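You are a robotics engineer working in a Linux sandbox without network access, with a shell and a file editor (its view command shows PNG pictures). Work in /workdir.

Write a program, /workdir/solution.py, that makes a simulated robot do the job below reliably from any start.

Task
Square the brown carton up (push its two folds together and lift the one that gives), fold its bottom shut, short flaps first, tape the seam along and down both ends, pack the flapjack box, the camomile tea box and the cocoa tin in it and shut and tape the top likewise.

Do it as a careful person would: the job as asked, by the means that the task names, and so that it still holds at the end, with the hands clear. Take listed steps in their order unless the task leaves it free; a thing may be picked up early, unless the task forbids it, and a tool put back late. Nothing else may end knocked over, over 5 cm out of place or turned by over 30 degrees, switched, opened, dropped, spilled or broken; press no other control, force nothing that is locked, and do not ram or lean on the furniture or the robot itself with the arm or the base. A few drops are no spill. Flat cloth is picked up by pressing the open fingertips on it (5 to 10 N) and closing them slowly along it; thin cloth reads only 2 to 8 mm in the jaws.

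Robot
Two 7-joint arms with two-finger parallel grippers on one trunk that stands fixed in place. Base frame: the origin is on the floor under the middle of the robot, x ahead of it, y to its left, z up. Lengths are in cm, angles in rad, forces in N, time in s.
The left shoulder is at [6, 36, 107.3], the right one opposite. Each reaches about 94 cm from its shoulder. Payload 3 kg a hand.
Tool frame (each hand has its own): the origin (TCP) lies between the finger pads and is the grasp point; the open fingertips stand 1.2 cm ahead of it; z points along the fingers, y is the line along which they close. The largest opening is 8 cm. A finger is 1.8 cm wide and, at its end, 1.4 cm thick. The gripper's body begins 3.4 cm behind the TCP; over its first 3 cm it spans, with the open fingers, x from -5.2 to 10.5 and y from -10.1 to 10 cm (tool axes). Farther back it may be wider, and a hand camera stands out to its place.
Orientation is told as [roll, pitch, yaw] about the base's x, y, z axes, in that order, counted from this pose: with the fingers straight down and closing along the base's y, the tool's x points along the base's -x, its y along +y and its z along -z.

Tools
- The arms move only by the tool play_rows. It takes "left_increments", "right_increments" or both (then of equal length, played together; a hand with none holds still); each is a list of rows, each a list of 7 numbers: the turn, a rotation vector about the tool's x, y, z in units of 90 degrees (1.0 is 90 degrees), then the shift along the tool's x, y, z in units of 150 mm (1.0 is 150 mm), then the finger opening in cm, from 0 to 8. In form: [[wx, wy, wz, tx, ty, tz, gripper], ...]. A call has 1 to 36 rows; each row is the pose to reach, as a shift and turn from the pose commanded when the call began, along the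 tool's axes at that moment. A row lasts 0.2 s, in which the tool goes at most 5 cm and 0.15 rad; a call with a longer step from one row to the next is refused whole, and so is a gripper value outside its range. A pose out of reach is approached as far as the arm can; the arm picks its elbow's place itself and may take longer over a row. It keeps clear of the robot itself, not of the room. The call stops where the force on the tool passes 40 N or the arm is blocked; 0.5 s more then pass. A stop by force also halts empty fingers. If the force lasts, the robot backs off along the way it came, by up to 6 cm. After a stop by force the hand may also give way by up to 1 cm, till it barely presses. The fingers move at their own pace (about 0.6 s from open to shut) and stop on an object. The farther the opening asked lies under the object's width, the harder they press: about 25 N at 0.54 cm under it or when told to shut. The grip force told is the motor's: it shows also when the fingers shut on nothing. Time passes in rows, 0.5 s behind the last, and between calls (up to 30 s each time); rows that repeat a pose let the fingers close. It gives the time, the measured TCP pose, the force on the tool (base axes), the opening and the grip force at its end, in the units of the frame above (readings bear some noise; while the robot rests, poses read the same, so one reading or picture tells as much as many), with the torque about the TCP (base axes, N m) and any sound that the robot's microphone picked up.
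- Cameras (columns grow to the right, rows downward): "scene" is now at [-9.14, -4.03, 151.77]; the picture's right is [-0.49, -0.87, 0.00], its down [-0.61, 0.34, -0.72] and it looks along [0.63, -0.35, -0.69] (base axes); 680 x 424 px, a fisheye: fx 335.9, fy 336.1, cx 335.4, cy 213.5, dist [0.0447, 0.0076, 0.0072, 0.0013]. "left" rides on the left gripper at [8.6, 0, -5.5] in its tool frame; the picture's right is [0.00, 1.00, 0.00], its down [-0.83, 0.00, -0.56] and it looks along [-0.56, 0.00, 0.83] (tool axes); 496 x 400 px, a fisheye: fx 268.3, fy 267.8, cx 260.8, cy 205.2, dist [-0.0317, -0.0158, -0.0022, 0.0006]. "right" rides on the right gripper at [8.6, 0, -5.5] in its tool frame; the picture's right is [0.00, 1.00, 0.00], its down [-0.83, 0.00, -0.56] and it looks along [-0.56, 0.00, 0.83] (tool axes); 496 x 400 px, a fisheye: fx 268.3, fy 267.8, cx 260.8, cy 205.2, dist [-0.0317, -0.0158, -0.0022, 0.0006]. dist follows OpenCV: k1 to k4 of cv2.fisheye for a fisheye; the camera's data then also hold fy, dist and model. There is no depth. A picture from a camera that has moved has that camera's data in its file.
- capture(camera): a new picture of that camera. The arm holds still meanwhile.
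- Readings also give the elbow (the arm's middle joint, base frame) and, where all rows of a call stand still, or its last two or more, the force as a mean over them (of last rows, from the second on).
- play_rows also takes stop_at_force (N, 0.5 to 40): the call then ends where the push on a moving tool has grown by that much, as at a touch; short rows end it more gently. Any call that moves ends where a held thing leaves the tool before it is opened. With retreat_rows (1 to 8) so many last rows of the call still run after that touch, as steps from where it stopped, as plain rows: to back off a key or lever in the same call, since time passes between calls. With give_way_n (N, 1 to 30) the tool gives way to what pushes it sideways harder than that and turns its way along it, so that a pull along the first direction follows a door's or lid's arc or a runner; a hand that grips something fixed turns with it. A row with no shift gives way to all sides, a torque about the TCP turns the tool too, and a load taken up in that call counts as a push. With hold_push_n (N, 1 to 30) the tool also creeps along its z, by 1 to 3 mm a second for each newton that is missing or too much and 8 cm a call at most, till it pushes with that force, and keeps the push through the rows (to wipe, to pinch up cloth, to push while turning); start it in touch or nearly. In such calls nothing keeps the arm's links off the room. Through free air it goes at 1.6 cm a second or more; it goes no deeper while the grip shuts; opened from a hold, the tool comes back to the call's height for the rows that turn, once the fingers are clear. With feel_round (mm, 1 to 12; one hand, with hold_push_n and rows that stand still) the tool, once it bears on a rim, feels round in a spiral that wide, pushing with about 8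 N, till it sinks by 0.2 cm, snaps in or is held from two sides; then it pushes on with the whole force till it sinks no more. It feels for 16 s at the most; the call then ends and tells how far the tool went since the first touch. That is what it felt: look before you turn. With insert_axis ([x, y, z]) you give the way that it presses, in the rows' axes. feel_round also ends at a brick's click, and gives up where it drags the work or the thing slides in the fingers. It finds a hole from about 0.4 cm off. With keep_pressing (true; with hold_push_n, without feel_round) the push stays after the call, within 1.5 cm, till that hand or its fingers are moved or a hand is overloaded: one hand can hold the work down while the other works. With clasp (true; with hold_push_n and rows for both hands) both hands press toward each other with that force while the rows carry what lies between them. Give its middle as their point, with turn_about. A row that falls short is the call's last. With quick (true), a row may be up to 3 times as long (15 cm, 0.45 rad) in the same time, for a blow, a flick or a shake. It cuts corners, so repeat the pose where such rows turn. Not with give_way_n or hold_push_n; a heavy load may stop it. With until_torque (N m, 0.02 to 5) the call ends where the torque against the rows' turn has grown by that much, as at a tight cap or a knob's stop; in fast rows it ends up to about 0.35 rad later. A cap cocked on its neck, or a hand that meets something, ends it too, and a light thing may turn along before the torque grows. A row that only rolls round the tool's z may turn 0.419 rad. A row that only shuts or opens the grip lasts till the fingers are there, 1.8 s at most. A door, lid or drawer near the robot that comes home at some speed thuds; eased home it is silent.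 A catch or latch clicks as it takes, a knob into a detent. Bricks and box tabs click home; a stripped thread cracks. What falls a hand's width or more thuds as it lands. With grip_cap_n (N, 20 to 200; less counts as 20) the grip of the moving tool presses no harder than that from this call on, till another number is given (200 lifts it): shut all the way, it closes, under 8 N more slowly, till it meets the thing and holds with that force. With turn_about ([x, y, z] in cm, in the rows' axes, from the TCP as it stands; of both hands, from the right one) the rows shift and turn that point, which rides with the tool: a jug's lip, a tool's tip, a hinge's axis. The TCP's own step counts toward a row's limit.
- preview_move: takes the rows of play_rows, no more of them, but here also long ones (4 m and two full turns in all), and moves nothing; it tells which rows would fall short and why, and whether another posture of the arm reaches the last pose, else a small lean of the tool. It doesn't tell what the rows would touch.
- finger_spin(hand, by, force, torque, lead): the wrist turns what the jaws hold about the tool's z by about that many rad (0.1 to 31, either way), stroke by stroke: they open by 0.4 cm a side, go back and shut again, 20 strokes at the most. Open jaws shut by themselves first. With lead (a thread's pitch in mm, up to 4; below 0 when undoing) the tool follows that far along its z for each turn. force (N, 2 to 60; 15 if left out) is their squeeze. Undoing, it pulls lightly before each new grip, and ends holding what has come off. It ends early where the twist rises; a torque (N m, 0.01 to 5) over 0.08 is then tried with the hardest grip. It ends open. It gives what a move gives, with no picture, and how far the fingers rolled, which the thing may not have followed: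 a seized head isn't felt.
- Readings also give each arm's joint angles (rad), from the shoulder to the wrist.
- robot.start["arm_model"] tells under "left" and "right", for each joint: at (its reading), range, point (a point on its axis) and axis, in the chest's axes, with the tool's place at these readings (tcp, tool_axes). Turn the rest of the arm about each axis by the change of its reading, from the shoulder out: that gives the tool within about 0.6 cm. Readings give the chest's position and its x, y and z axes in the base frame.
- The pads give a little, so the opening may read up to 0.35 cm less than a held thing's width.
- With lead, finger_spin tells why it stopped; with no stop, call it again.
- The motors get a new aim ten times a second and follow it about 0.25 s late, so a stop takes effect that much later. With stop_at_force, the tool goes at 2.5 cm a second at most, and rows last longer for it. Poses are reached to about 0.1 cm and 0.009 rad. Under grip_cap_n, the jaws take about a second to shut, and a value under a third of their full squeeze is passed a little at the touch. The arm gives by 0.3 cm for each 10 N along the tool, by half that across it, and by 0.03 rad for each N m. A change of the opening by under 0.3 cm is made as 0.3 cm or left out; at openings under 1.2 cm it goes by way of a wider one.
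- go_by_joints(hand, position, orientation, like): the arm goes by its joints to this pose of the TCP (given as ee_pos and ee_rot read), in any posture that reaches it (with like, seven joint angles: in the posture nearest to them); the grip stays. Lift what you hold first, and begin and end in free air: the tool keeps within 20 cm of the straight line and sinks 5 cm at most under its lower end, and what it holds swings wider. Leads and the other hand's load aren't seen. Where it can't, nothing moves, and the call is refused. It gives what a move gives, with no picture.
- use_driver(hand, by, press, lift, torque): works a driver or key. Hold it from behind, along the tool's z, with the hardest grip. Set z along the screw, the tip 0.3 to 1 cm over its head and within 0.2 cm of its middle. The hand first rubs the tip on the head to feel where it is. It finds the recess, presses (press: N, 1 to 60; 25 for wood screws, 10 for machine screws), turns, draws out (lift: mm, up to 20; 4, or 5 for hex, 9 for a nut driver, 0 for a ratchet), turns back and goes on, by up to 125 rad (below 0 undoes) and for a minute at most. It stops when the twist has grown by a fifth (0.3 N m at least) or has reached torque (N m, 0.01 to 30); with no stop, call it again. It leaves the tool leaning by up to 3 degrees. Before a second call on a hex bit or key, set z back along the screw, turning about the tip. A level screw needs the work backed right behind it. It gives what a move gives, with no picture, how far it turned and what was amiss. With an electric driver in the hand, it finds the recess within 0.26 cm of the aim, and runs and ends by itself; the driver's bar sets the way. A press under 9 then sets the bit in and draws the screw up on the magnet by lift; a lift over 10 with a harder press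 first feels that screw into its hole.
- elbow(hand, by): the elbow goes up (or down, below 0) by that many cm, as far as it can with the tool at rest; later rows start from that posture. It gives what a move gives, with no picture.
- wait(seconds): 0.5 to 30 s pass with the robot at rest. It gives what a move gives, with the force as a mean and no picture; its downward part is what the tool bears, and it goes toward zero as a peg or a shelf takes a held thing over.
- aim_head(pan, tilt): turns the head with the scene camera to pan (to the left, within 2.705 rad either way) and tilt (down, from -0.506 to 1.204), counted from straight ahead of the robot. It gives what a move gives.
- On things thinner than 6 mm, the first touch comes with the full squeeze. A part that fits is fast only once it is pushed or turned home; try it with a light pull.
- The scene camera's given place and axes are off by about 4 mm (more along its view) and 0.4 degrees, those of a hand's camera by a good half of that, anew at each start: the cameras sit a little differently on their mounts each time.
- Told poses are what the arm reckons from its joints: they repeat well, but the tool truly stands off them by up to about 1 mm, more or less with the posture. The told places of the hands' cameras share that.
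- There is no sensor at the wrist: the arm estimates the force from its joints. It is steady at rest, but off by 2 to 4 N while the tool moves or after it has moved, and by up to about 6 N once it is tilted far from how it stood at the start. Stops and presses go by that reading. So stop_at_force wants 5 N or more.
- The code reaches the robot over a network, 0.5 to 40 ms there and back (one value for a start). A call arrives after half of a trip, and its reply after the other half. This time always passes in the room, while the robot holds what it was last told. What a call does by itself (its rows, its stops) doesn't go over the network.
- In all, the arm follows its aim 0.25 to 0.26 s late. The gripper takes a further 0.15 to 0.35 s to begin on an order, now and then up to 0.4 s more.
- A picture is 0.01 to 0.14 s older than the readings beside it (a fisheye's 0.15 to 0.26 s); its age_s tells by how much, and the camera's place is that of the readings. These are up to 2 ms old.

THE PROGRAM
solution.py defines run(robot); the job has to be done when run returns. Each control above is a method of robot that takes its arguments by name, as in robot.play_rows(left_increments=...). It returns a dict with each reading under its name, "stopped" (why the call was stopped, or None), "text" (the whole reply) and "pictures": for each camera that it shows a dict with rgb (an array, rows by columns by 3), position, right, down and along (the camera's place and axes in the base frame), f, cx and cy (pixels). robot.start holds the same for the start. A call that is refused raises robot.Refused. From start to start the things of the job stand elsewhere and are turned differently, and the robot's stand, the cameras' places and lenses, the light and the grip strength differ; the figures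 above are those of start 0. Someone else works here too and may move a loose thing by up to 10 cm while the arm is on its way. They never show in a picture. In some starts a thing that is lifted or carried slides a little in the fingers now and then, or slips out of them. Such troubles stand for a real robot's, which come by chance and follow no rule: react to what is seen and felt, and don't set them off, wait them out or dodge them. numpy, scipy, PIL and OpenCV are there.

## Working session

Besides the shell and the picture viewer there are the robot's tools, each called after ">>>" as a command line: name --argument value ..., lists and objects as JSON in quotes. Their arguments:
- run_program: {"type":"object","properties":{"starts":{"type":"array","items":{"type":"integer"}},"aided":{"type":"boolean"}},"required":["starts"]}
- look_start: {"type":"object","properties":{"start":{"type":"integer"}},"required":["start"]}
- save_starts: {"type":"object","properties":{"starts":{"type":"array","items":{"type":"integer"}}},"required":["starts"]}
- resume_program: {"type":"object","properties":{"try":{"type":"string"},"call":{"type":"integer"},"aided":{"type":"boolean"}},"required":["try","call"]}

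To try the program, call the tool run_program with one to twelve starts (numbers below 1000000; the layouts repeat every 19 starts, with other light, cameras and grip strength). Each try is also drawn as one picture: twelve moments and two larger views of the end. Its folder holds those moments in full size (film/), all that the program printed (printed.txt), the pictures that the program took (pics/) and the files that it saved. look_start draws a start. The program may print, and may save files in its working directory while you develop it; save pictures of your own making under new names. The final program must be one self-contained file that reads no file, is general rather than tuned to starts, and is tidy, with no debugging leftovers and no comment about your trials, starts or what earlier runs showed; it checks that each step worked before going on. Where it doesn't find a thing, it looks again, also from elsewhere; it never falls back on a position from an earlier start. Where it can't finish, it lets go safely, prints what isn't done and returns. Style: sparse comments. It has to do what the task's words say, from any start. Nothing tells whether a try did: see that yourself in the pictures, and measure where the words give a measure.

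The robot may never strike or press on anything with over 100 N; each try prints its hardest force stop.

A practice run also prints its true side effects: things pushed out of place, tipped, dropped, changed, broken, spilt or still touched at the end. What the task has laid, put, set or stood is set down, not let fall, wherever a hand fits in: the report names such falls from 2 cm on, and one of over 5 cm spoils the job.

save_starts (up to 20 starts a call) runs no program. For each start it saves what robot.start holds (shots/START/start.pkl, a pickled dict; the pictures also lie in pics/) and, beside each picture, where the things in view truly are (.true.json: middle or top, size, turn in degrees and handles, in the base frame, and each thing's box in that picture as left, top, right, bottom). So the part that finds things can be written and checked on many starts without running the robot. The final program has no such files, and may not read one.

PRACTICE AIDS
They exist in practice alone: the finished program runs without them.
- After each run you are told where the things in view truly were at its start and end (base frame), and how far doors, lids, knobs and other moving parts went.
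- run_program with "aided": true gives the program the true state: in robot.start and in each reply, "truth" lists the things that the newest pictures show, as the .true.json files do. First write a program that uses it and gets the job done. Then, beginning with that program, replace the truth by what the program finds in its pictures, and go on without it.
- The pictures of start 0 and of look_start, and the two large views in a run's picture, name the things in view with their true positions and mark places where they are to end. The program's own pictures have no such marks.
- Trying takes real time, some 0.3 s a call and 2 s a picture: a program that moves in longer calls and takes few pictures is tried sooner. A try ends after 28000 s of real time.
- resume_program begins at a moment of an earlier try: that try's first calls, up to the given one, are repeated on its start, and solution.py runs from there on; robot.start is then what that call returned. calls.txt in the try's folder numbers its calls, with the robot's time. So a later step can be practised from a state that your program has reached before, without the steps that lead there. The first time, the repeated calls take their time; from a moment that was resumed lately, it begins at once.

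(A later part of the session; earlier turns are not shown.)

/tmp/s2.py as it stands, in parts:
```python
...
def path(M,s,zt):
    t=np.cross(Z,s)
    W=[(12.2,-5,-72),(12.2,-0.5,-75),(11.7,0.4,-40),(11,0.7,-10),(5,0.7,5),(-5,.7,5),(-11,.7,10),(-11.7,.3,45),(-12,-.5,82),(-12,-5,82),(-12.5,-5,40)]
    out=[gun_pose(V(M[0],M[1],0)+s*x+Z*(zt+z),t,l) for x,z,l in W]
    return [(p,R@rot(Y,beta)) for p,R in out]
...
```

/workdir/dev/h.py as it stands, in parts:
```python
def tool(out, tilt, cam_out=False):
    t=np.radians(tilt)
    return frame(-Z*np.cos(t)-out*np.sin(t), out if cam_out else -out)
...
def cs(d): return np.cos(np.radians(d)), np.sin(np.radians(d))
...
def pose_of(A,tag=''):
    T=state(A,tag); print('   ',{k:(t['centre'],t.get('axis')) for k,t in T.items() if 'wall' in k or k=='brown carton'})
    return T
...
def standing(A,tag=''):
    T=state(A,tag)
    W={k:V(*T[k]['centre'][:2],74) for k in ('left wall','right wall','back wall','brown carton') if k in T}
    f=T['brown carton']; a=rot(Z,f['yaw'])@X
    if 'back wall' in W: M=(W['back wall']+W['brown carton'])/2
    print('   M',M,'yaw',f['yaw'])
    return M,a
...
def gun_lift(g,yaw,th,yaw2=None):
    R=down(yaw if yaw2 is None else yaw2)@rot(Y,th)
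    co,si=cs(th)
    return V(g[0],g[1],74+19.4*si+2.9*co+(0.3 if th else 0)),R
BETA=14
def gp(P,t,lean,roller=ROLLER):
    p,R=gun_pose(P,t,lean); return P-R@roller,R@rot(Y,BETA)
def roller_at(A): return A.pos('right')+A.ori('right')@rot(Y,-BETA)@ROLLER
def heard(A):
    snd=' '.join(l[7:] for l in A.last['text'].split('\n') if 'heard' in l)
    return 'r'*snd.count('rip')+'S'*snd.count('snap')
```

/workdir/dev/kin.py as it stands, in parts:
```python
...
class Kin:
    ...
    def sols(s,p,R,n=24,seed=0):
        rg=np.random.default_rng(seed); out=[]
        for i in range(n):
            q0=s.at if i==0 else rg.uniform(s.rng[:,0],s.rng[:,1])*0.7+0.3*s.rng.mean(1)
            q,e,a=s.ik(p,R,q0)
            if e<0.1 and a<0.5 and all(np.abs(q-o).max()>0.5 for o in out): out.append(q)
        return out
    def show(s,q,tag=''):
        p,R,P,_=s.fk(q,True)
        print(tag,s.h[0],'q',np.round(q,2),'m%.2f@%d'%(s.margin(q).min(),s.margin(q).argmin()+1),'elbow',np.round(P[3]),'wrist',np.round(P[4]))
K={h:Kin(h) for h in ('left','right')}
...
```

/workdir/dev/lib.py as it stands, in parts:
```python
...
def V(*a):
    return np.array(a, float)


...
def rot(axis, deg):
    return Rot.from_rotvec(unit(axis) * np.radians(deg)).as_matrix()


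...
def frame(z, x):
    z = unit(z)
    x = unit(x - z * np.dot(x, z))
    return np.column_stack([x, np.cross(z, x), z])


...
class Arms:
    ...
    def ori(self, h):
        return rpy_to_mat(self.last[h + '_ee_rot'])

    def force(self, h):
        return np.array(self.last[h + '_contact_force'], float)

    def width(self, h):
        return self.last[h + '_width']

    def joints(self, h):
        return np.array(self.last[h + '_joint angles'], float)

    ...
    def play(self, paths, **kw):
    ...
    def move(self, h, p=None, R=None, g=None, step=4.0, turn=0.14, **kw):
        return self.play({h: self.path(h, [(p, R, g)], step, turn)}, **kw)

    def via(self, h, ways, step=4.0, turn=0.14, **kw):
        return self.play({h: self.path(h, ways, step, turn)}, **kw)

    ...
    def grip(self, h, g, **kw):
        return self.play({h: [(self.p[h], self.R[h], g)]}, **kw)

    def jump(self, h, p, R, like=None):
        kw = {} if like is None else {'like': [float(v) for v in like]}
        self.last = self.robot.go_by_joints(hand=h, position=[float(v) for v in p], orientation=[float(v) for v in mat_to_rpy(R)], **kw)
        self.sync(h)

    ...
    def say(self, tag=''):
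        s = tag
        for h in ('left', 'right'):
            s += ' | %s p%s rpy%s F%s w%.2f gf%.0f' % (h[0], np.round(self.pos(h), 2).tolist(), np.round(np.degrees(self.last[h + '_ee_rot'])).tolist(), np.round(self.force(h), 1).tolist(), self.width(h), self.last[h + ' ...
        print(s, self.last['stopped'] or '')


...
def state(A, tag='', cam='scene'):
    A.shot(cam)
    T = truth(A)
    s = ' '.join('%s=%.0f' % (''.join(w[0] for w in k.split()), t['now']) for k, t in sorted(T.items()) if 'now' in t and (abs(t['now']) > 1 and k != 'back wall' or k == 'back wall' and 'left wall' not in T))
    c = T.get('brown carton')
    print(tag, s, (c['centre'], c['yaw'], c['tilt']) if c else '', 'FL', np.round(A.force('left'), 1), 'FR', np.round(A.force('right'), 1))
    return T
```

View /tmp/a.png

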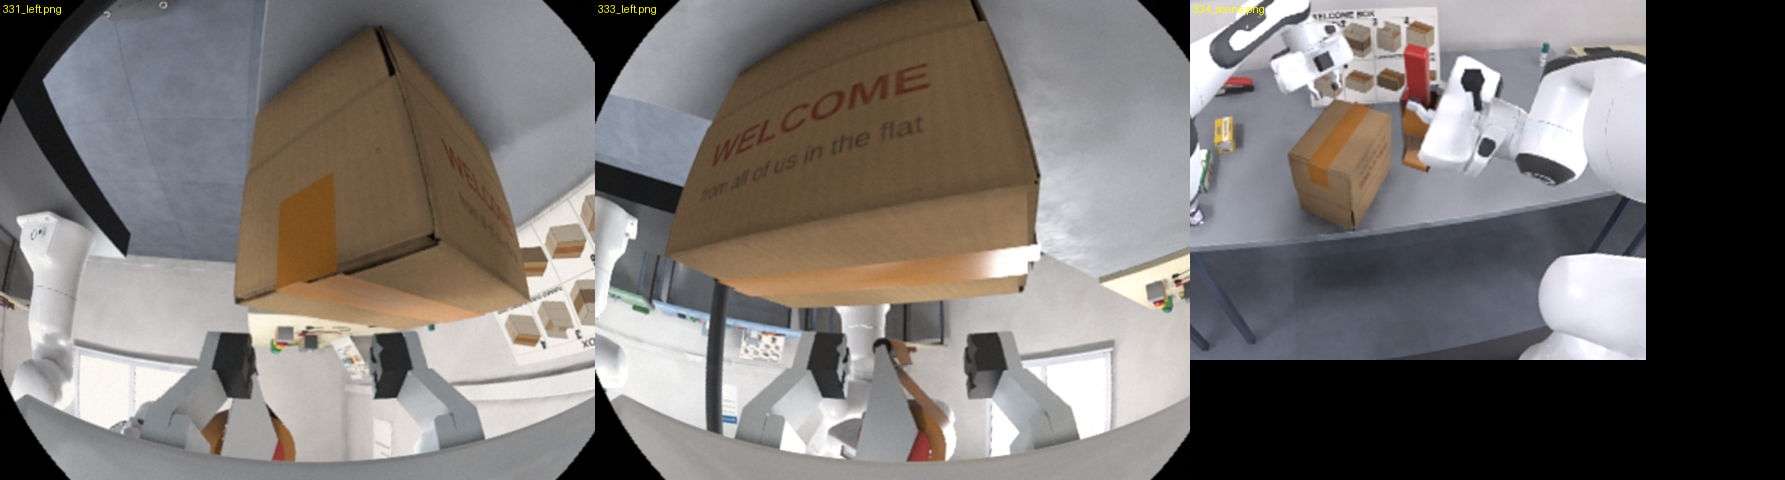

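```bash
cd /workdir; for r in 030 031 032 033; do echo == $r; grep -n -B5 -A1 snap runs/${r}_start1/printed.txt | cut -c1-130; done; tail -8 runs/040_start1/calls.txt
```

```text
== 030
== 031
== 032
1-11.7 1.15 -15 FR[-0.6 -1.6 -4. ] FL[-2.5  3.5 11.8] T[ 0.15 -0.01  0.08] w2.20 c[-4.1  1.8 -0. ] piv 0.2 tw 10.5 bbf=90 btf=3 fb
2-10.5 1.15 -10 FR[ 0.4 -4.6 -4.1] FL[-3.3  3.8 12.2] T[ 0.38 -0.    0.08] w2.20 c[-4.2  1.7  0. ] piv 0.6 tw 10.0 bbf=90 btf=3 fb
3-9 0.85 -5 FR[-1.9 -2.6  1.6] FL[-2.7  3.7 11.3] T[-0.12 -0.11  0.13] w2.20 c[-4.1  1.8  0. ] piv 0.5 tw 10.9 bbf=90 btf=3 fbf=90
4:3 0.85 5 FR[-2.7 -2.  -2.1] FL[-3.1  3.8 12.1] T[-0.07 -0.11  0.17] w2.20 c[-4.2  1.8  0. ] piv 0.6 tw 10.6 bbf=90 btf=3 fbf=90 
5--4 0.85 10 FR[-0.8 -1.1 -1.1] FL[ 0.2  1.7 18.1] T[ 0.14 -0.23  0.08] w2.20 c[-4.2  1.7  0. ] piv -0.0 tw 10.4 bbf=90 btf=1 fbf=
6:-11 0.9 12 FR[-0.9 -2.2 -2.7] FL[ 0.1  2.  17.4] T[ 0.11 -0.01  0.19] w2.20 c[-4.2  1.7 -0. ] piv 0.0 tw 10.4 bbf=90 btf=1 fbf=9
7--12.1 0.8 15 FR[-0.6 -2.3 -2.1] FL[-0.2  2.3 18. ] T[0.17 0.02 0.11] w2.20 c[-4.1  1.7 -0. ] piv -0.1 tw 10.6 bbf=90 btf=1 fbf=9
8--12.7 0.3 20 FR[-0.9 -3.5 -3.3] FL[-0.5  2.5 17.5] T[0.19 0.03 0.24] w2.20 c[-4.2  1.7  0.1] piv 0.5 tw 10.4 bbf=90 btf=1 fbf=90
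9--12.7 -0.5 30 FR[-1.5 -0.3 -1.2] FL[-1.4  1.4 17.7] T[ 0.09 -0.14  0.29] w2.20 c[-4.2  1.8 -0. ] piv 0.3 tw 10.6 bbf=90 btf=1 fb
10--12.1 -1.5 42 FR[-1.7 -0.9 -3.3] FL[-1.6  1.5 17.7] T[0.17 0.07 0.6 ] w2.20 c[-4.2  1.6  0. ] piv 0.5 tw 9.5 bbf=90 btf=1 fbf=9
11--11.9 -3 45 FR[-3.   0.  -1.8] FL[-1.5  1.4 17.1] T[ 0.18 -0.1   0.53] w2.24 c[-4.2  1.6  0. ] piv 0.3 tw 8.9 bbf=90 btf=1 fbf=
12:-11.9 -4.8 45 FR[-3.3  0.   0. ] FL[-0.3  2.2 19.2] T[ 0.31 -0.19  0.7 ] w2.24 c[-4.2  1.6 -0. ] piv -0.7 tw 9.2 bbf=90 btf=1 f
13--11.9 -4.8 36 FR[-4.6 -0.1 -1.5] FL[-0.5  2.3 18.5] T[ 0.1  -0.08  0.6 ] w2.28 c[-4.3  1.6 -0.1] piv -0.8 tw 7.7 bbf=90 btf=1 f
== 033
279 328.0 s capture
280 328.9 s play_rows
281 331.9 s play_rows
282 333.7 s play_rows
283 333.8 s capture
284 336.6 s play_rows
285 336.6 s capture
286 336.7 s capture
```

```bash
cd /workdir; cat runs/032_start1/printed.txt | sed -e 's/ c\[.*)  / /' | cut -c1-120
```

```text
11.7 1.15 -15 FR[-0.6 -1.6 -4. ] FL[-2.5  3.5 11.8] T[ 0.15 -0.01  0.08] w2.20 
10.5 1.15 -10 FR[ 0.4 -4.6 -4.1] FL[-3.3  3.8 12.2] T[ 0.38 -0.    0.08] w2.20 
9 0.85 -5 FR[-1.9 -2.6  1.6] FL[-2.7  3.7 11.3] T[-0.12 -0.11  0.13] w2.20 
3 0.85 5 FR[-2.7 -2.  -2.1] FL[-3.1  3.8 12.1] T[-0.07 -0.11  0.17] w2.20 ['heard: snap, rip, rip, rip']
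-4 0.85 10 FR[-0.8 -1.1 -1.1] FL[ 0.2  1.7 18.1] T[ 0.14 -0.23  0.08] w2.20 
-11 0.9 12 FR[-0.9 -2.2 -2.7] FL[ 0.1  2.  17.4] T[ 0.11 -0.01  0.19] w2.20 ['heard: snap']
-12.1 0.8 15 FR[-0.6 -2.3 -2.1] FL[-0.2  2.3 18. ] T[0.17 0.02 0.11] w2.20 
-12.7 0.3 20 FR[-0.9 -3.5 -3.3] FL[-0.5  2.5 17.5] T[0.19 0.03 0.24] w2.20 
-12.7 -0.5 30 FR[-1.5 -0.3 -1.2] FL[-1.4  1.4 17.7] T[ 0.09 -0.14  0.29] w2.20 
-12.1 -1.5 42 FR[-1.7 -0.9 -3.3] FL[-1.6  1.5 17.7] T[0.17 0.07 0.6 ] w2.20 
-11.9 -3 45 FR[-3.   0.  -1.8] FL[-1.5  1.4 17.1] T[ 0.18 -0.1   0.53] w2.24 
-11.9 -4.8 45 FR[-3.3  0.   0. ] FL[-0.3  2.2 19.2] T[ 0.31 -0.19  0.7 ] w2.24 ['heard: rip, snap']
-11.9 -4.8 36 FR[-4.6 -0.1 -1.5] FL[-0.5  2.3 18.5] T[ 0.1  -0.08  0.6 ] w2.28 
-11.9 -4.8 30 FR[-3.6 -0.2 -3.5] FL[-0.3  2.2 18.6] T[-0.05 -0.08  0.64] w2.32 
-11.9 -4.8 24 FR[-5.7  1.6  0.2] FL[-0.4  3.  18.9] T[ 0.02 -0.02  0.59] w2.32 
-11.9 -4.8 18 FR[-6.2  1.8  4.6] FL[-0.2  3.  18.7] T[ 0.02 -0.1   0.73] w2.36 
-14 -4.8 18 FR[ 0.2 -1.5 -2.1] FL[ 0.1  3.1 19. ] T[ 0.21 -0.03  0.11] w2.20 
-17 -4.8 18 FR[-1.5 -0.6  0.6] FL[ 0.4  3.6 17.8] T[ 0.12 -0.33  0.17] w2.20 
-20 2 18 FR[-0.6 -0.9 -0.1] FL[-0.3  2.5 18.4] T[ 0.17 -0.37  0.18] w2.20 
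look FR[-3.  -0.1 -0.3] FL[-1.9  3.6  0.6] T[-0.05 -0.37  0.2 ] w2.20 
SHORT left [74.7 -5.9 97.9] [70.9 -3.6 98.4] 10 ['n: row 9 (row 9: the arm is stretched; short by 1.1 cm and 0.035 rad)'
look FR[-2.7 -0.5 -1. ] FL[ 0.2  1.5 -0.5] T[-0.03 -0.25  0.13] w2.20 
```

```bash
cd /workdir; cat > /tmp/s3.py <<'E'
import sys; sys.path.insert(0,'/workdir/dev')
from kin import *
M=V(62,-6,0); s=rot(Z,-33)@X; t=np.cross(Z,s)
for h,d in (('left',t),('right',-t)):
    for z,x in ((85.3,-Z),(81.5,Z)):
        for q in K[h].sols(M+d*9.05+Z*z,frame(-d,x),n=12): K[h].show(q,'z%s'%z)
E
python3 /tmp/s3.py
```

```text
z85.3 l q [ 0.04  1.31  0.31  0.97  1.06  1.74 -2.24] m0.42@2 elbow [ 38.  32. 108.] wrist [72. 23. 91.]
z85.3 l q [-2.53 -1.48  2.26  0.98  2.2   2.24 -2.21] m0.25@2 elbow [ 36.  23. 105.] wrist [72. 23. 91.]
z81.5 l q [0.14 1.41 0.13 0.83 1.21 1.82 0.88] m0.32@2 elbow [ 38.  30. 104.] wrist [72. 23. 87.]
z81.5 l q [-2.59 -1.56  2.3   0.85  2.19  2.18  0.92] m0.17@2 elbow [ 36.  25. 102.] wrist [72. 23. 87.]
z85.3 r q [ 0.22  0.55 -0.07  2.4   2.3   1.47 -2.97] m0.56@5 elbow [ 29. -31. 130.] wrist [ 45. -30.  94.]
z85.3 r q [-2.13 -0.76  2.38  2.45  2.62  1.76 -2.67] m0.24@5 elbow [ 25. -17. 126.] wrist [ 42. -29.  93.]
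z85.3 r q [-0.46  0.66  0.57  2.36  2.12  1.18 -3.15] m0.49@7 elbow [ 30. -43. 128.] wrist [ 46. -31.  94.]
z85.3 r q [ 1.69  1.62 -1.05  2.47 -2.77  1.84 -1.86] m0.09@5 elbow [ 10.  -4. 102.] wrist [ 39. -26.  88.]
z81.5 r q [-0.45  0.78  0.54  2.3   2.09  1.18 -0.07] m0.73@4 elbow [ 32. -44. 125.] wrist [ 46. -31.  90.]
z81.5 r q [ 1.62  1.61 -0.98  2.41 -2.76  1.86  1.2 ] m0.10@5 elbow [ 11.  -4. 101.] wrist [ 39. -26.  85.]
```

```bash
cd /workdir; cat > dev/e15.py <<'E'
def run(robot):
    A = Arms(robot)
    M=V(61.2,-2.55,74); s=rot(Z,-33)@X; t=np.cross(Z,s); top=92.85
    A.g['left']=4.0
    if A.width('right')<1: return
    def G(x,z,l,step=0.5,**kw):
        st=A.move('right',*gp(M+s*x+Z*(top-74+z),t,l),step=step,turn=0.06 if step<1 else 0.12,**kw)
        F=A.force('right'); T=rot(Y,BETA)@A.ori('right').T@np.array(A.last['right_torque'])
        q=roller_at(A)-M
        print('%.1f %.1f %d:'%(x,z,l),'F%.0f,%.0f T%.2f w%.2f q%.2f,%.2f %s'%(F@s,F[2],T[2],A.width('right'),q@s,q[2]+74-top,heard(A)),'stop' if st else '')
    for l in (70,60,52,45,38,31,24): G(-11.85,-5.5,l)
    G(-14,-5.5,30); G(-17,-5.5,30); G(-20,-5,30,1); G(-20,3,10,2)
    A.move('left',A.p['left']+Z*8+t*6)
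    r=V(66,-44,76.9)
    low=[(p,R@rot(Y,BETA)) for p,R in [gun_lift(r,-100,th) for th in (55,45,35,25,15,5,0)]]
    A.via('right',[(A.p['right']-t*18+s*14,),(low[0][0]+Z*6,low[0][1]),low[0]],step=3,turn=0.1)
    A.via('right',low[1:],step=2,turn=0.1); A.grip('right',6.0); show(A,'down')
    A.move('right',A.p['right']+Z*20)
    M,s=standing(A); t=np.cross(Z,s)
    RR=frame(t,-Z); RL=frame(-t*cs(35)[0]-Z*cs(35)[1],Z)
    C=M+Z*(85.5-74)
    def both(th,z,gap):
        c=V(C[0],C[1],z)
        return (c+t*(7.85+gap)-RL@V(0.9,0,1.2),RL,0.0),(c-t*(7.85+1.2+gap),RR@rot(Z,th),8.0)
    l,r=both(0,85.5,4)
    A.jump('right',r[0]-t*5+Z*12,RR,like=[-0.45,0.7,0.55,2.35,2.1,1.2,-3.1]); print(A.joints('right'))
    A.both([(l[0]+Z*12,RL,0.0),l],[(r[0]+Z*2,RR,8.0),r],step=3)
    for gap in (0.5,-0.1,-0.35):
        l,r=both(0,85.5,gap); A.both([l],[r],step=0.5); A.say(gap)
    def zc(th):
        co,si=cs(th); return 74+max(11.5*co,-7.35*co)+11.35*abs(si)+0.8
    for ths in ((0,15,30,45),(60,75,90),(105,120,135),(150,165,180)):
        w=[both(th,zc(th),-0.35) for th in ths]
        A.both([a for a,b in w],[b for a,b in w],step=2,turn=0.12); state(A,ths[-1]); print(A.joints('right'))
    l,r=both(180,81.35,-0.35); A.both([l],[r],step=0.4); state(A,'set')
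    l,r=both(180,81.35,3); A.both([l],[r],step=1); standing(A,'free')
    A.both([(l[0]+Z*22+t*4,)],[(r[0]+Z*22-t*4,)]); pose_of(A)
E
cat dev/lib.py dev/h.py dev/e15.py > solution.py
```

```text
(no output)
```

>>> resume_program --try "040_start1" --call 272 --aided true

```text
start 1: the program crashed; ended at 361 s after 21 calls; force stops 0; side effects: none; picture: runs/041_start1/film.png
truly, at the start (base frame, cm): brown carton middle [66.6, -15.1, 74.2], turned -87.0 degrees; flapjack box middle [71.8, 6.3, 76.1], turned 152.0 degrees; brown carton inside top [61.7, -15.3, 81.8], turned -87.0 degrees; camomile tea box middle [86.4, 13.5, 76.4], turned -152.0 degrees; cocoa tin middle [60.6, 16.3, 76.8], turned 78.0 degrees; brown carton back bottom flap middle [58.1, -30.5, 75.1], turned to 0.0 degrees (shut 90.0, open 0.0); brown carton back wall middle [67.5, -30.0, 75.1], turned to 178.0 degrees (shut 90.0, open 0.0); brown carton front bottom flap middle [57.3, -15.6, 74.2], turned to 0.0 degrees (shut 90.0, open 0.0); brown carton back top flap middle [76.8, -29.5, 75.1], turned to 0.0 degrees (shut 90.0, open 0.0); brown carton left bottom flap middle [57.5, -12.0, 74.8], turned to 0.0 degrees (shut 90.0, open 0.0); brown carton left wall middle [66.4, -11.5, 74.8], turned to 2.0 degrees (shut 90.0, open 0.0); brown carton front top flap middle [76.0, -14.5, 74.2], turned to 0.0 degrees (shut 90.0, open 0.0); brown carton left top flap middle [75.4, -11.0, 74.8], turned to 0.0 degrees (shut 90.0, open 0.0); red tape gun middle [81.9, -57.9, 76.9], turned 28.0 degrees
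truly, at the end (base frame, cm): brown carton middle [58.5, -10.0, 87.1], turned -29.0 degrees; flapjack box middle [71.1, 37.1, 76.1], turned -180.0 degrees; brown carton inside top [62.2, -3.3, 92.1], turned -29.0 degrees; camomile tea box middle [85.2, 31.8, 76.4], turned -173.0 degrees; cocoa tin middle [56.0, 37.1, 76.8], turned 78.0 degrees; brown carton front top flap middle [58.5, -10.0, 77.8], turned to 1.1 degrees (shut 90.0, open 0.0); brown carton back bottom flap middle [64.7, -0.3, 92.7], turned to 90.2 degrees (shut 90.0, open 0.0); brown carton front bottom flap middle [60.3, -6.7, 92.7], turned to 90.2 degrees (shut 90.0, open 0.0); brown carton back wall middle [66.5, 3.1, 87.1], turned to 92.6 degrees (shut 90.0, open 0.0); brown carton left bottom flap middle [56.0, 0.0, 92.3], turned to 89.9 degrees (shut 90.0, open 0.0); brown carton left wall middle [52.7, 2.0, 87.1], turned to 87.4 degrees (shut 90.0, open 0.0); brown carton right top flap middle [72.3, -9.0, 78.2], turned to -0.0 degrees (shut 90.0, open 0.0); brown carton left top flap middle [52.7, 2.0, 78.2], turned to 0.0 degrees (shut 90.0, open 0.0); red tape gun middle [67.0, -48.7, 76.9], turned -100.0 degrees
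truly, parts that move: brown carton back bottom flap turns from 90 (shut) to 0 (open) degrees: 0 at the start, 0 to 90.3 on the way, 90.2 at the end; brown carton back wall turns from 90 (shut) to 0 (open) degrees: 178 at the start, 92.6 to 178 on the way, 92.6 at the end; brown carton front bottom flap turns from 90 (shut) to 0 (open) degrees: 0 at the start, 0 to 90.3 on the way, 90.2 at the end; brown carton back top flap turns from 90 (shut) to 0 (open) degrees: 0 at the start, 0 to 0 on the way, 0 at the end; brown carton left bottom flap turns from 90 (shut) to 0 (open) degrees: 0 at the start, 0 to 90 on the way, 89.9 at the end; brown carton left wall turns from 90 (shut) to 0 (open) degrees: 2 at the start, 2 to 87.4 on the way, 87.4 at the end; brown carton front top flap turns from 90 (shut) to 0 (open) degrees: 0 at the start, 0 to 1.4 on the way, 1.1 at the end; brown carton left top flap turns from 90 (shut) to 0 (open) degrees: 0 at the start, 0 to 0 on the way, 0 at the end
-11.8 -5.5 70: F-3,-1 T0.65 w2.32 q-11.82,-5.63  
-11.8 -5.5 60: F-0,-1 T0.29 w2.32 q-11.66,-5.52  
-11.8 -5.5 52: F0,-2 T0.25 w2.32 q-11.55,-5.50  
-11.8 -5.5 45: F-1,-2 T0.25 w2.32 q-11.57,-5.43  
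-11.8 -5.5 38: F-6,1 T0.58 w2.32 q-11.97,-5.50 S 
-11.8 -5.5 31: F-4,2 T0.51 w2.32 q-11.90,-5.50  
-11.8 -5.5 24: F-6,6 T0.76 w2.32 q-11.99,-5.30  
-14.0 -5.5 30: F-1,-1 T0.22 w2.28 q-13.73,-5.54  
-17.0 -5.5 30: F-1,-1 T0.18 w2.28 q-16.80,-5.51  
-20.0 -5.0 30: F-0,-2 T0.15 w2.28 q-19.82,-4.99  
-20.0 3.0 10: F1,-1 T0.26 w2.20 q-19.73,3.01  
down FR[-1.   1.9  0.6] FL[-0.8  1.8  1.5] T[-0.16 -0.17 -0.21] w6.00 c[-4.2  1.6 -0.7] piv -13.9 tw 11.1 bbf=90 fbf=90 ftf=1 ([58.5, -10.0, 87.1], -29.0)  
 bbf=90 fbf=90 ftf=1 lbf=90 lw=87 rw=87 ([58.5, -10.0, 87.1], -29.0, 90) FL [-0.6  2.3  0.8] FR [ 0.6  0.9 -2. ]
   M [62.5  -3.45 74.  ] yaw -29.0
solution.py:299: UserWarning: Gimbal lock detected. Setting third angle to zero since it is not possible to uniquely determine all angles.
  A.jump('right',r[0]-t*5+Z*12,RR,like=[-0.45,0.7,0.55,2.35,2.1,1.2,-3.1]); print(A.joints('right'))
[-0.653  0.159  0.654  2.599  2.004  1.297 -2.808]
SHORT left [69.   8.2 85.5] [68.6  8.1 98.1] 45 ['n: row 18 (row 18: joint 2, 7 at its end (1 is at the shoulder); short by 0.3 cm and 0.122 rad)']
SHORT left [67.3  5.2 85.5] [68.4  8.1 98. ] 45 ['n: row 1 (row 1: joint 2, 7 at its end (1 is at the shoulder); short by 0.4 cm and 0.035 rad)']
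Traceback (most recent call last):
  File "solution.py", line 302, in run
    l,r=both(0,85.5,gap); A.both([l],[r],step=0.5); A.say(gap)
                                                    ~~~~~^^^^^
  File "solution.py", line 132, in say
    s += ' | %s p%s rpy%s F%s w%.2f gf%.0f' % (h[0], np.round(self.pos(h), 2).tolist(), np.round(np.degrees(self.last[h + '_ee_rot'])).tolist(), np.round(self.force(h), 1).tolist(), self.width(h), self.last[h + '_grip_force'])
TypeError: unsupported operand type(s) for +=: 'float' and 'str'
```

```bash
cd /workdir; tail -5 runs/041_start1/calls.txt; sed -i 's/        s = tag$/        s = str(tag)/' dev/lib.py; cat > dev/e16.py <<'E'
def run(robot):
    A = Arms(robot)
    M=V(62.5,-3.45,74); s=rot(Z,-29)@X; t=np.cross(Z,s)
    RR=frame(t,-Z); RL=tool(t,60,True)
    def both(th,z,gap):
        c=V(M[0],M[1],z)
        return (c+t*(7.85+gap)-RL@V(-0.9,0,1.2),RL,0.0),(c-t*(7.85+1.2+gap),RR@rot(Z,th),8.0)
    l,r=both(0,85.5,4)
    A.both([(l[0]+Z*10,RL,0.0),l],[(r[0]+Z*2,RR,8.0),r],step=3); print(A.joints('left'),A.joints('right'))
    for gap in (0.5,-0.1,-0.35):
        l,r=both(0,85.5,gap); A.both([l],[r],step=0.5); A.say(gap)
    def zc(th):
        co,si=cs(th); return 74+max(11.5*co,-7.35*co)+11.35*abs(si)+0.8
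    for ths in ((0,15,30,45),(60,75,90),(105,120,135),(150,165,180)):
        pl,pr=[],[]
        for th in np.arange(ths[0]-(10 if ths[0] else 0),ths[-1]+1,5):
            l,r=both(th,zc(th),-0.35); pl.append(l); pr.append(r)
        A.play({'left':pl,'right':pr}); state(A,ths[-1]); print(A.joints('right'))
    l,r=both(180,81.35,-0.35); A.both([l],[r],step=0.4); state(A,'set')
    l,r=both(180,81.35,3); A.both([l],[r],step=1); state(A,'free')
    A.both([(l[0]+Z*22+t*4,)],[(r[0]+Z*22-t*4,)]); pose_of(A)
E
cat dev/lib.py dev/h.py dev/e16.py > solution.py
```

```text
289 349.4 s play_rows
290 349.4 s capture
291 356.0 s go_by_joints
292 360.1 s play_rows
293 360.9 s play_rows
```

>>> resume_program --try "041_start1" --call 291 --aided true

```text
start 1: the program ran to its end; ended at 376 s after 18 calls; force stops 0; side effects: none; picture: runs/042_start1/film.png
truly, at the start (base frame, cm): brown carton middle [66.6, -15.1, 74.2], turned -87.0 degrees; flapjack box middle [71.8, 6.3, 76.1], turned 152.0 degrees; brown carton inside top [61.7, -15.3, 81.8], turned -87.0 degrees; camomile tea box middle [86.4, 13.5, 76.4], turned -152.0 degrees; cocoa tin middle [60.6, 16.3, 76.8], turned 78.0 degrees; brown carton back bottom flap middle [58.1, -30.5, 75.1], turned to 0.0 degrees (shut 90.0, open 0.0); brown carton back wall middle [67.5, -30.0, 75.1], turned to 178.0 degrees (shut 90.0, open 0.0); brown carton front bottom flap middle [57.3, -15.6, 74.2], turned to 0.0 degrees (shut 90.0, open 0.0); brown carton back top flap middle [76.8, -29.5, 75.1], turned to 0.0 degrees (shut 90.0, open 0.0); brown carton left bottom flap middle [57.5, -12.0, 74.8], turned to 0.0 degrees (shut 90.0, open 0.0); brown carton left wall middle [66.4, -11.5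, 74.8], turned to 2.0 degrees (shut 90.0, open 0.0); brown carton front top flap middle [76.0, -14.5, 74.2], turned to 0.0 degrees (shut 90.0, open 0.0); brown carton left top flap middle [75.4, -11.0, 74.8], turned to 0.0 degrees (shut 90.0, open 0.0); red tape gun middle [81.9, -57.9, 76.9], turned 28.0 degrees
truly, at the end (base frame, cm): brown carton middle [59.2, -10.4, 79.7], turned 151.0 degrees; flapjack box middle [71.1, 37.1, 76.1], turned -180.0 degrees; camomile tea box middle [85.2, 31.8, 76.4], turned -173.0 degrees; cocoa tin middle [56.0, 37.1, 76.8], turned 78.0 degrees; brown carton front top flap middle [59.2, -10.3, 89.1], turned to 0.5 degrees (shut 90.0, open 0.0); brown carton back top flap middle [66.1, 3.3, 89.1], turned to 1.1 degrees (shut 90.0, open 0.0); brown carton right top flap middle [52.9, 2.0, 88.7], turned to -0.0 degrees (shut 90.0, open 0.0); brown carton left top flap middle [72.4, -9.0, 88.7], turned to 0.0 degrees (shut 90.0, open 0.0); brown carton back wall middle [66.1, 3.4, 79.7], turned to 92.6 degrees (shut 90.0, open 0.0); brown carton right wall middle [52.9, 2.0, 79.7], turned to 87.4 degrees (shut 90.0, open 0.0); brown carton left wall middle [72.4, -9.0, 79.7], turned to 87.4 degrees (shut 90.0, open 0.0); brown carton back bottom flap middle [64.2, 0.0, 74.2], turned to 90.1 degrees (shut 90.0, open 0.0); brown carton left bottom flap middle [69.0, -7.2, 74.6], turned to 89.8 degrees (shut 90.0, open 0.0); brown carton right bottom flap middle [56.3, 0.2, 74.6], turned to 89.8 degrees (shut 90.0, open 0.0); red tape gun middle [67.0, -48.7, 76.9], turned -100.0 degrees
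truly, parts that move: brown carton back bottom flap turns from 90 (shut) to 0 (open) degrees: 0 at the start, 0 to 90.3 on the way, 90.1 at the end; brown carton back wall turns from 90 (shut) to 0 (open) degrees: 178 at the start, 92.6 to 178 on the way, 92.6 at the end; brown carton front bottom flap turns from 90 (shut) to 0 (open) degrees: 0 at the start, 0 to 90.3 on the way, 90.2 at the end; brown carton back top flap turns from 90 (shut) to 0 (open) degrees: 0 at the start, 0 to 1.4 on the way, 1.1 at the end; brown carton left bottom flap turns from 90 (shut) to 0 (open) degrees: 0 at the start, 0 to 90 on the way, 89.8 at the end; brown carton left wall turns from 90 (shut) to 0 (open) degrees: 2 at the start, 2 to 87.4 on the way, 87.4 at the end; brown carton front top flap turns from 90 (shut) to 0 (open) degrees: 0 at the start, 0 to 0.5 on the way, 0.5 at the end; brown carton left top flap turns from 90 (shut) to 0 (open) degrees: 0 at the start, 0 to 0 on the way, 0 at the end
[-0.562  1.475  1.222  1.346 -0.276  1.218 -1.742] [-0.499  0.649  0.565  2.372  2.009  1.19  -3.108]
0.5 | l p[67.35, 5.21, 85.35] rpy[-0.0, -60.0, -119.0] F[-1.5, 4.4, 1.5] w0.00 gf15 | r p[57.93, -11.76, 85.53] rpy[175.0, -90.0, -114.0] F[-1.7, -3.4, 2.8] w8.02 gf0 
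-0.1 | l p[67.06, 4.78, 85.33] rpy[-0.0, -60.0, -119.0] F[0.8, 6.6, 0.7] w0.00 gf16 | r p[58.15, -11.35, 85.5] rpy[161.0, -90.0, -100.0] F[-2.0, -6.1, 2.4] w8.02 gf0 
-0.35 | l p[67.12, 4.78, 85.41] rpy[0.0, -60.0, -119.0] F[3.1, 10.4, 0.9] w0.00 gf15 | r p[58.23, -11.35, 85.51] rpy[157.0, -90.0, -96.0] F[-4.5, -10.4, 3.4] w8.02 gf0 
45 bbf=90 btf=1 lw=87 ([59.8, -10.6, 92.3], -30.0, 91) FL [2.7 9.5 0. ] FR [-4.3 -8.4  0.5]
[-0.543  0.559  0.726  2.353  2.098  1.08  -2.25 ]
90 bbf=90 btf=1 lw=87 rbf=90 rw=87 ([60.3, -11.0, 86.4], -151.0, 90) FL [1.9 7.2 1.5] FR [-3.9 -7.9  1.6]
[-0.583  0.752  0.738  2.29   2.03   1.033 -1.578]
135 bbf=90 btf=1 fbf=90 lbf=90 lw=87 rbf=90 rw=87 ([60.2, -10.9, 87.0], 151.0, 90) FL [2.4 7.8 0.1] FR [-4.9 -8.3  2.1]
[-0.688  0.763  0.852  2.302  2.009  0.96  -0.794]
180 bbf=90 btf=1 lbf=90 lw=87 rw=87 ([59.2, -10.4, 80.4], 151.0, 91) FL [2.  9.1 1.5] FR [-6.  -6.6  1.4]
[-0.689  0.977  0.819  2.217  1.925  0.916 -0.112]
set bbf=90 btf=1 lbf=90 lw=87 rw=87 ([59.3, -10.3, 79.7], 151.0, 90) FL [2.8 9.6 1.4] FR [-4.4 -8.2  3.7]
free bbf=90 btf=1 lbf=90 lw=87 rw=87 ([59.2, -10.4, 79.7], 151.0, 90) FL [-1.4  1.4  2.5] FR [ 0.4 -2.   2. ]
 bbf=90 btf=1 lbf=90 lw=87 rw=87 ([59.2, -10.4, 79.7], 151.0, 90) FL [-0.1  3.9  0.6] FR [-0.9 -3.5  4.1]
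    {'brown carton': ([59.2, -10.4, 79.7], None), 'back wall': ([66.1, 3.4, 79.7], [0.0, 0.0, -1.0]), 'right wall': ([52.9, 2.0, 79.7], [0.0, 0.0, -1.0]), 'left wall': ([72.4, -9.0, 79.7], [0.0, 0.0, -1.0])}
```

```bash
cd /workdir; tail -1 runs/042_start1/calls.txt; cat > dev/e17.py <<'E'
def run(robot):
    A = Arms(robot)
    M=V(62.65,-3.5,74); s=rot(Z,-29)@X; t=np.cross(Z,s)
    def out_pose(d,half,zh,phi,r,tilt=0):
        R=tool(d,tilt,True); co,si=cs(phi)
        return M+d*(half+r*si)+Z*(zh-74+r*co)-R@V(0.9,0,1.2),R,0.0
    for dl,half,zh in ((t,7.5,85.3),(-s,11,84.95)):
        f=lambda d,phi,r=6: out_pose(d,half,zh,phi,r)
        up=lambda w,h: (w[0]+Z*h,)+w[1:]
        if half<8:
            A.jump('right',*up(f(-dl,-6),14)[:2],like=[0,0.3,0.2,2.1,0,1.2,0])
        A.both([up(f(dl,-6),10),f(dl,-6)],[up(f(-dl,-6),10),f(-dl,-6)],step=3); print(A.joints('left'),A.joints('right'))
        for phi in (10,30,50,70,90,110,125):
            A.both([f(dl,phi)],[f(-dl,phi)],step=0.8); state(A,phi)
            if A.last['stopped'] or abs(A.force('left')).max()>20: break
        for p in np.arange(phi-20,20,-20):
            A.both([f(dl,p)],[f(-dl,p)],step=1)
        A.both([(A.p['left']+Z*10,)],[(A.p['right']+Z*10,)]); state(A,'rest')
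    A.both([(V(55,28,110),)],[(V(55,-35,110),)]); state(A,'rest')
E
cat dev/lib.py dev/h.py dev/e17.py > solution.py
```

```text
309 375.6 s capture
```

>>> resume_program --try "042_start1" --call 309 --aided true

```text
start 1: the program ran to its end; ended at 419 s after 41 calls; force stops 4, the hardest at 56 N; side effects: none; picture: runs/043_start1/film.png
truly, at the start (base frame, cm): brown carton middle [66.6, -15.1, 74.2], turned -87.0 degrees; flapjack box middle [71.8, 6.3, 76.1], turned 152.0 degrees; brown carton inside top [61.7, -15.3, 81.8], turned -87.0 degrees; camomile tea box middle [86.4, 13.5, 76.4], turned -152.0 degrees; cocoa tin middle [60.6, 16.3, 76.8], turned 78.0 degrees; brown carton back bottom flap middle [58.1, -30.5, 75.1], turned to 0.0 degrees (shut 90.0, open 0.0); brown carton back wall middle [67.5, -30.0, 75.1], turned to 178.0 degrees (shut 90.0, open 0.0); brown carton front bottom flap middle [57.3, -15.6, 74.2], turned to 0.0 degrees (shut 90.0, open 0.0); brown carton back top flap middle [76.8, -29.5, 75.1], turned to 0.0 degrees (shut 90.0, open 0.0); brown carton left bottom flap middle [57.5, -12.0, 74.8], turned to 0.0 degrees (shut 90.0, open 0.0); brown carton left wall middle [66.4, -11.5, 74.8], turned to 2.0 degrees (shut 90.0, open 0.0); brown carton front top flap middle [76.0, -14.5, 74.2], turned to 0.0 degrees (shut 90.0, open 0.0); brown carton left top flap middle [75.4, -11.0, 74.8], turned to 0.0 degrees (shut 90.0, open 0.0); red tape gun middle [81.9, -57.9, 76.9], turned 28.0 degrees
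truly, at the end (base frame, cm): brown carton middle [58.8, -9.8, 79.7], turned 151.0 degrees; flapjack box middle [71.1, 37.1, 76.1], turned -180.0 degrees; camomile tea box middle [85.2, 31.8, 76.4], turned -173.0 degrees; cocoa tin middle [56.0, 37.1, 76.8], turned 78.0 degrees; brown carton front top flap middle [57.0, -13.0, 86.5], turned to -71.5 degrees (shut 90.0, open 0.0); brown carton right top flap middle [52.4, 2.5, 88.7], turned to -0.1 degrees (shut 90.0, open 0.0); brown carton back top flap middle [67.4, 7.1, 86.6], turned to -70.4 degrees (shut 90.0, open 0.0); brown carton left top flap middle [72.1, -8.3, 88.7], turned to -1.3 degrees (shut 90.0, open 0.0); red tape gun middle [67.0, -48.7, 76.9], turned -100.0 degrees; brown carton right wall middle [52.4, 2.5, 79.7], turned to 87.4 degrees (shut 90.0, open 0.0); brown carton back wall middle [65.6, 4.0, 79.7], turned to 92.6 degrees (shut 90.0, open 0.0); brown carton left wall middle [72.0, -8.3, 79.7], turned to 87.4 degrees (shut 90.0, open 0.0); brown carton right bottom flap middle [55.8, 0.8, 74.5], turned to 89.8 degrees (shut 90.0, open 0.0)
truly, parts that move: brown carton back bottom flap turns from 90 (shut) to 0 (open) degrees: 0 at the start, 0 to 90.2 on the way, 90.1 at the end; brown carton back wall turns from 90 (shut) to 0 (open) degrees: 178 at the start, 92.6 to 178 on the way, 92.6 at the end; brown carton front bottom flap turns from 90 (shut) to 0 (open) degrees: 0 at the start, 0 to 90.2 on the way, 90.1 at the end; brown carton back top flap turns from 90 (shut) to 0 (open) degrees: 0 at the start, -138.6 to 1.2 on the way, -70.4 at the end; brown carton left bottom flap turns from 90 (shut) to 0 (open) degrees: 0 at the start, 0 to 89.9 on the way, 89.8 at the end;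 brown carton left wall turns from 90 (shut) to 0 (open) degrees: 2 at the start, 2 to 87.4 on the way, 87.4 at the end; brown carton front top flap turns from 90 (shut) to 0 (open) degrees: 0 at the start, -140 to 1.1 on the way, -71.5 at the end; brown carton left top flap turns from 90 (shut) to 0 (open) degrees: 0 at the start, -7.1 to 0 on the way, -1.3 at the end
[-0.216  0.843  0.956  1.592 -0.752  1.108 -1.145] [-0.072  0.403  0.571  2.004 -0.291  0.813 -0.398]
10 bbf=90 btf=-8 fbf=90 ftf=-9 lbf=90 lw=87 rw=87 ([59.2, -10.3, 79.7], 151.0, 90) FL [-1.  -1.9  0.8] FR [1.4 6.  1.9]
30 bbf=90 btf=-26 fbf=90 ftf=-27 lbf=90 lw=87 rw=87 ([59.2, -10.3, 79.7], 151.0, 90) FL [-3.3 -4.6  3. ] FR [1.8 7.4 2.9]
50 bbf=90 btf=-47 fbf=90 ftf=-48 lbf=90 lw=87 rw=87 ([59.2, -10.3, 79.7], 151.0, 90) FL [-3.  -3.6  4.2] FR [-0.8  6.1  3.1]
70 bbf=90 btf=-69 fbf=90 ftf=-69 lbf=90 lw=87 rw=87 ([59.2, -10.3, 79.7], 151.0, 90) FL [-1.3 -0.8  6.1] FR [-1.1  5.2  3.6]
90 bbf=90 btf=-89 fbf=90 ftf=-90 lbf=90 lw=87 rw=87 ([59.2, -10.3, 79.7], 151.0, 90) FL [ 0.1 -0.2  5.3] FR [-2.8  0.1  5.6]
110 bbf=90 btf=-118 fbf=90 ftf=-118 lbf=90 lw=87 rw=87 ([59.2, -10.3, 79.7], 151.0, 90) FL [-1.9  0.8  8.7] FR [-2.2  0.9  8.2]
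125 bbf=90 btf=-139 fbf=90 ftf=-140 lbf=90 lw=87 rw=87 ([59.2, -10.3, 79.7], 151.0, 90) FL [1.4 4.3 4.5] FR [-4.2 -3.2  3.5]
rest bbf=90 btf=-71 fbf=90 ftf=-72 lbf=90 lw=87 rw=87 ([59.2, -10.4, 79.7], 151.0, 90) FL [-0.5  0.6  0.2] FR [-0.5  3.3 -1.8]
SHORT left [54.4  1.1 92.1] [ 57.4   1.8 102.1] 22 ['n: row 10 (row 10: the arm would meet the other arm; short by 1.0 cm and 0.122 rad)']
[-0.284  0.415  0.974  1.859 -0.389  1.07  -0.042] [-0.291  0.658  0.918  1.534 -0.545  1.22  -1.665]
10 bbf=90 btf=-71 fbf=90 ftf=-72 lbf=90 lw=87 rw=87 ([59.2, -10.0, 79.7], 151.0, 90) FL [-0.6 -0.3  4.2] FR [-1.2  0.8 -1.4]
30 bbf=90 btf=-70 fbf=90 ftf=-72 lbf=90 lw=87 rw=87 ([58.9, -9.9, 79.7], 151.0, 90) FL [0.3 0.7 4.8] FR [-0.6  1.5 -2.4]
50 bbf=90 btf=-70 fbf=90 ftf=-72 lbf=90 lw=87 rw=87 ([58.9, -9.8, 79.7], 151.0, 90) FL [1.  0.8 4.7] FR [ 0.2  0.6 -0.3]
70 bbf=90 btf=-70 fbf=90 ftf=-72 lbf=90 lw=87 rw=87 ([58.8, -9.8, 79.7], 151.0, 90) FL [0.4 1.5 0.6] FR [ 0.2  1.8 -1. ]
90 bbf=90 btf=-70 fbf=90 ftf=-72 lbf=90 ltf=-7 lw=87 rtf=-4 rw=87 ([58.8, -9.8, 79.7], 151.0, 90) FL [-0.5  3.3 30. ] FR [-3.3 -1.1 20.1]
rest bbf=90 btf=-70 fbf=90 ftf=-72 lbf=90 ltf=-1 lw=87 rw=87 ([58.8, -9.8, 79.7], 151.0, 90) FL [0.7 0.4 0.3] FR [-1.   1.4  1. ]
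rest btf=-70 ftf=-72 ltf=-1 lw=87 rw=87 ([58.8, -9.8, 79.7], 151.0, 90) FL [-1.2 -0.2 -0.7] FR [0.8 1.2 0. ]
```

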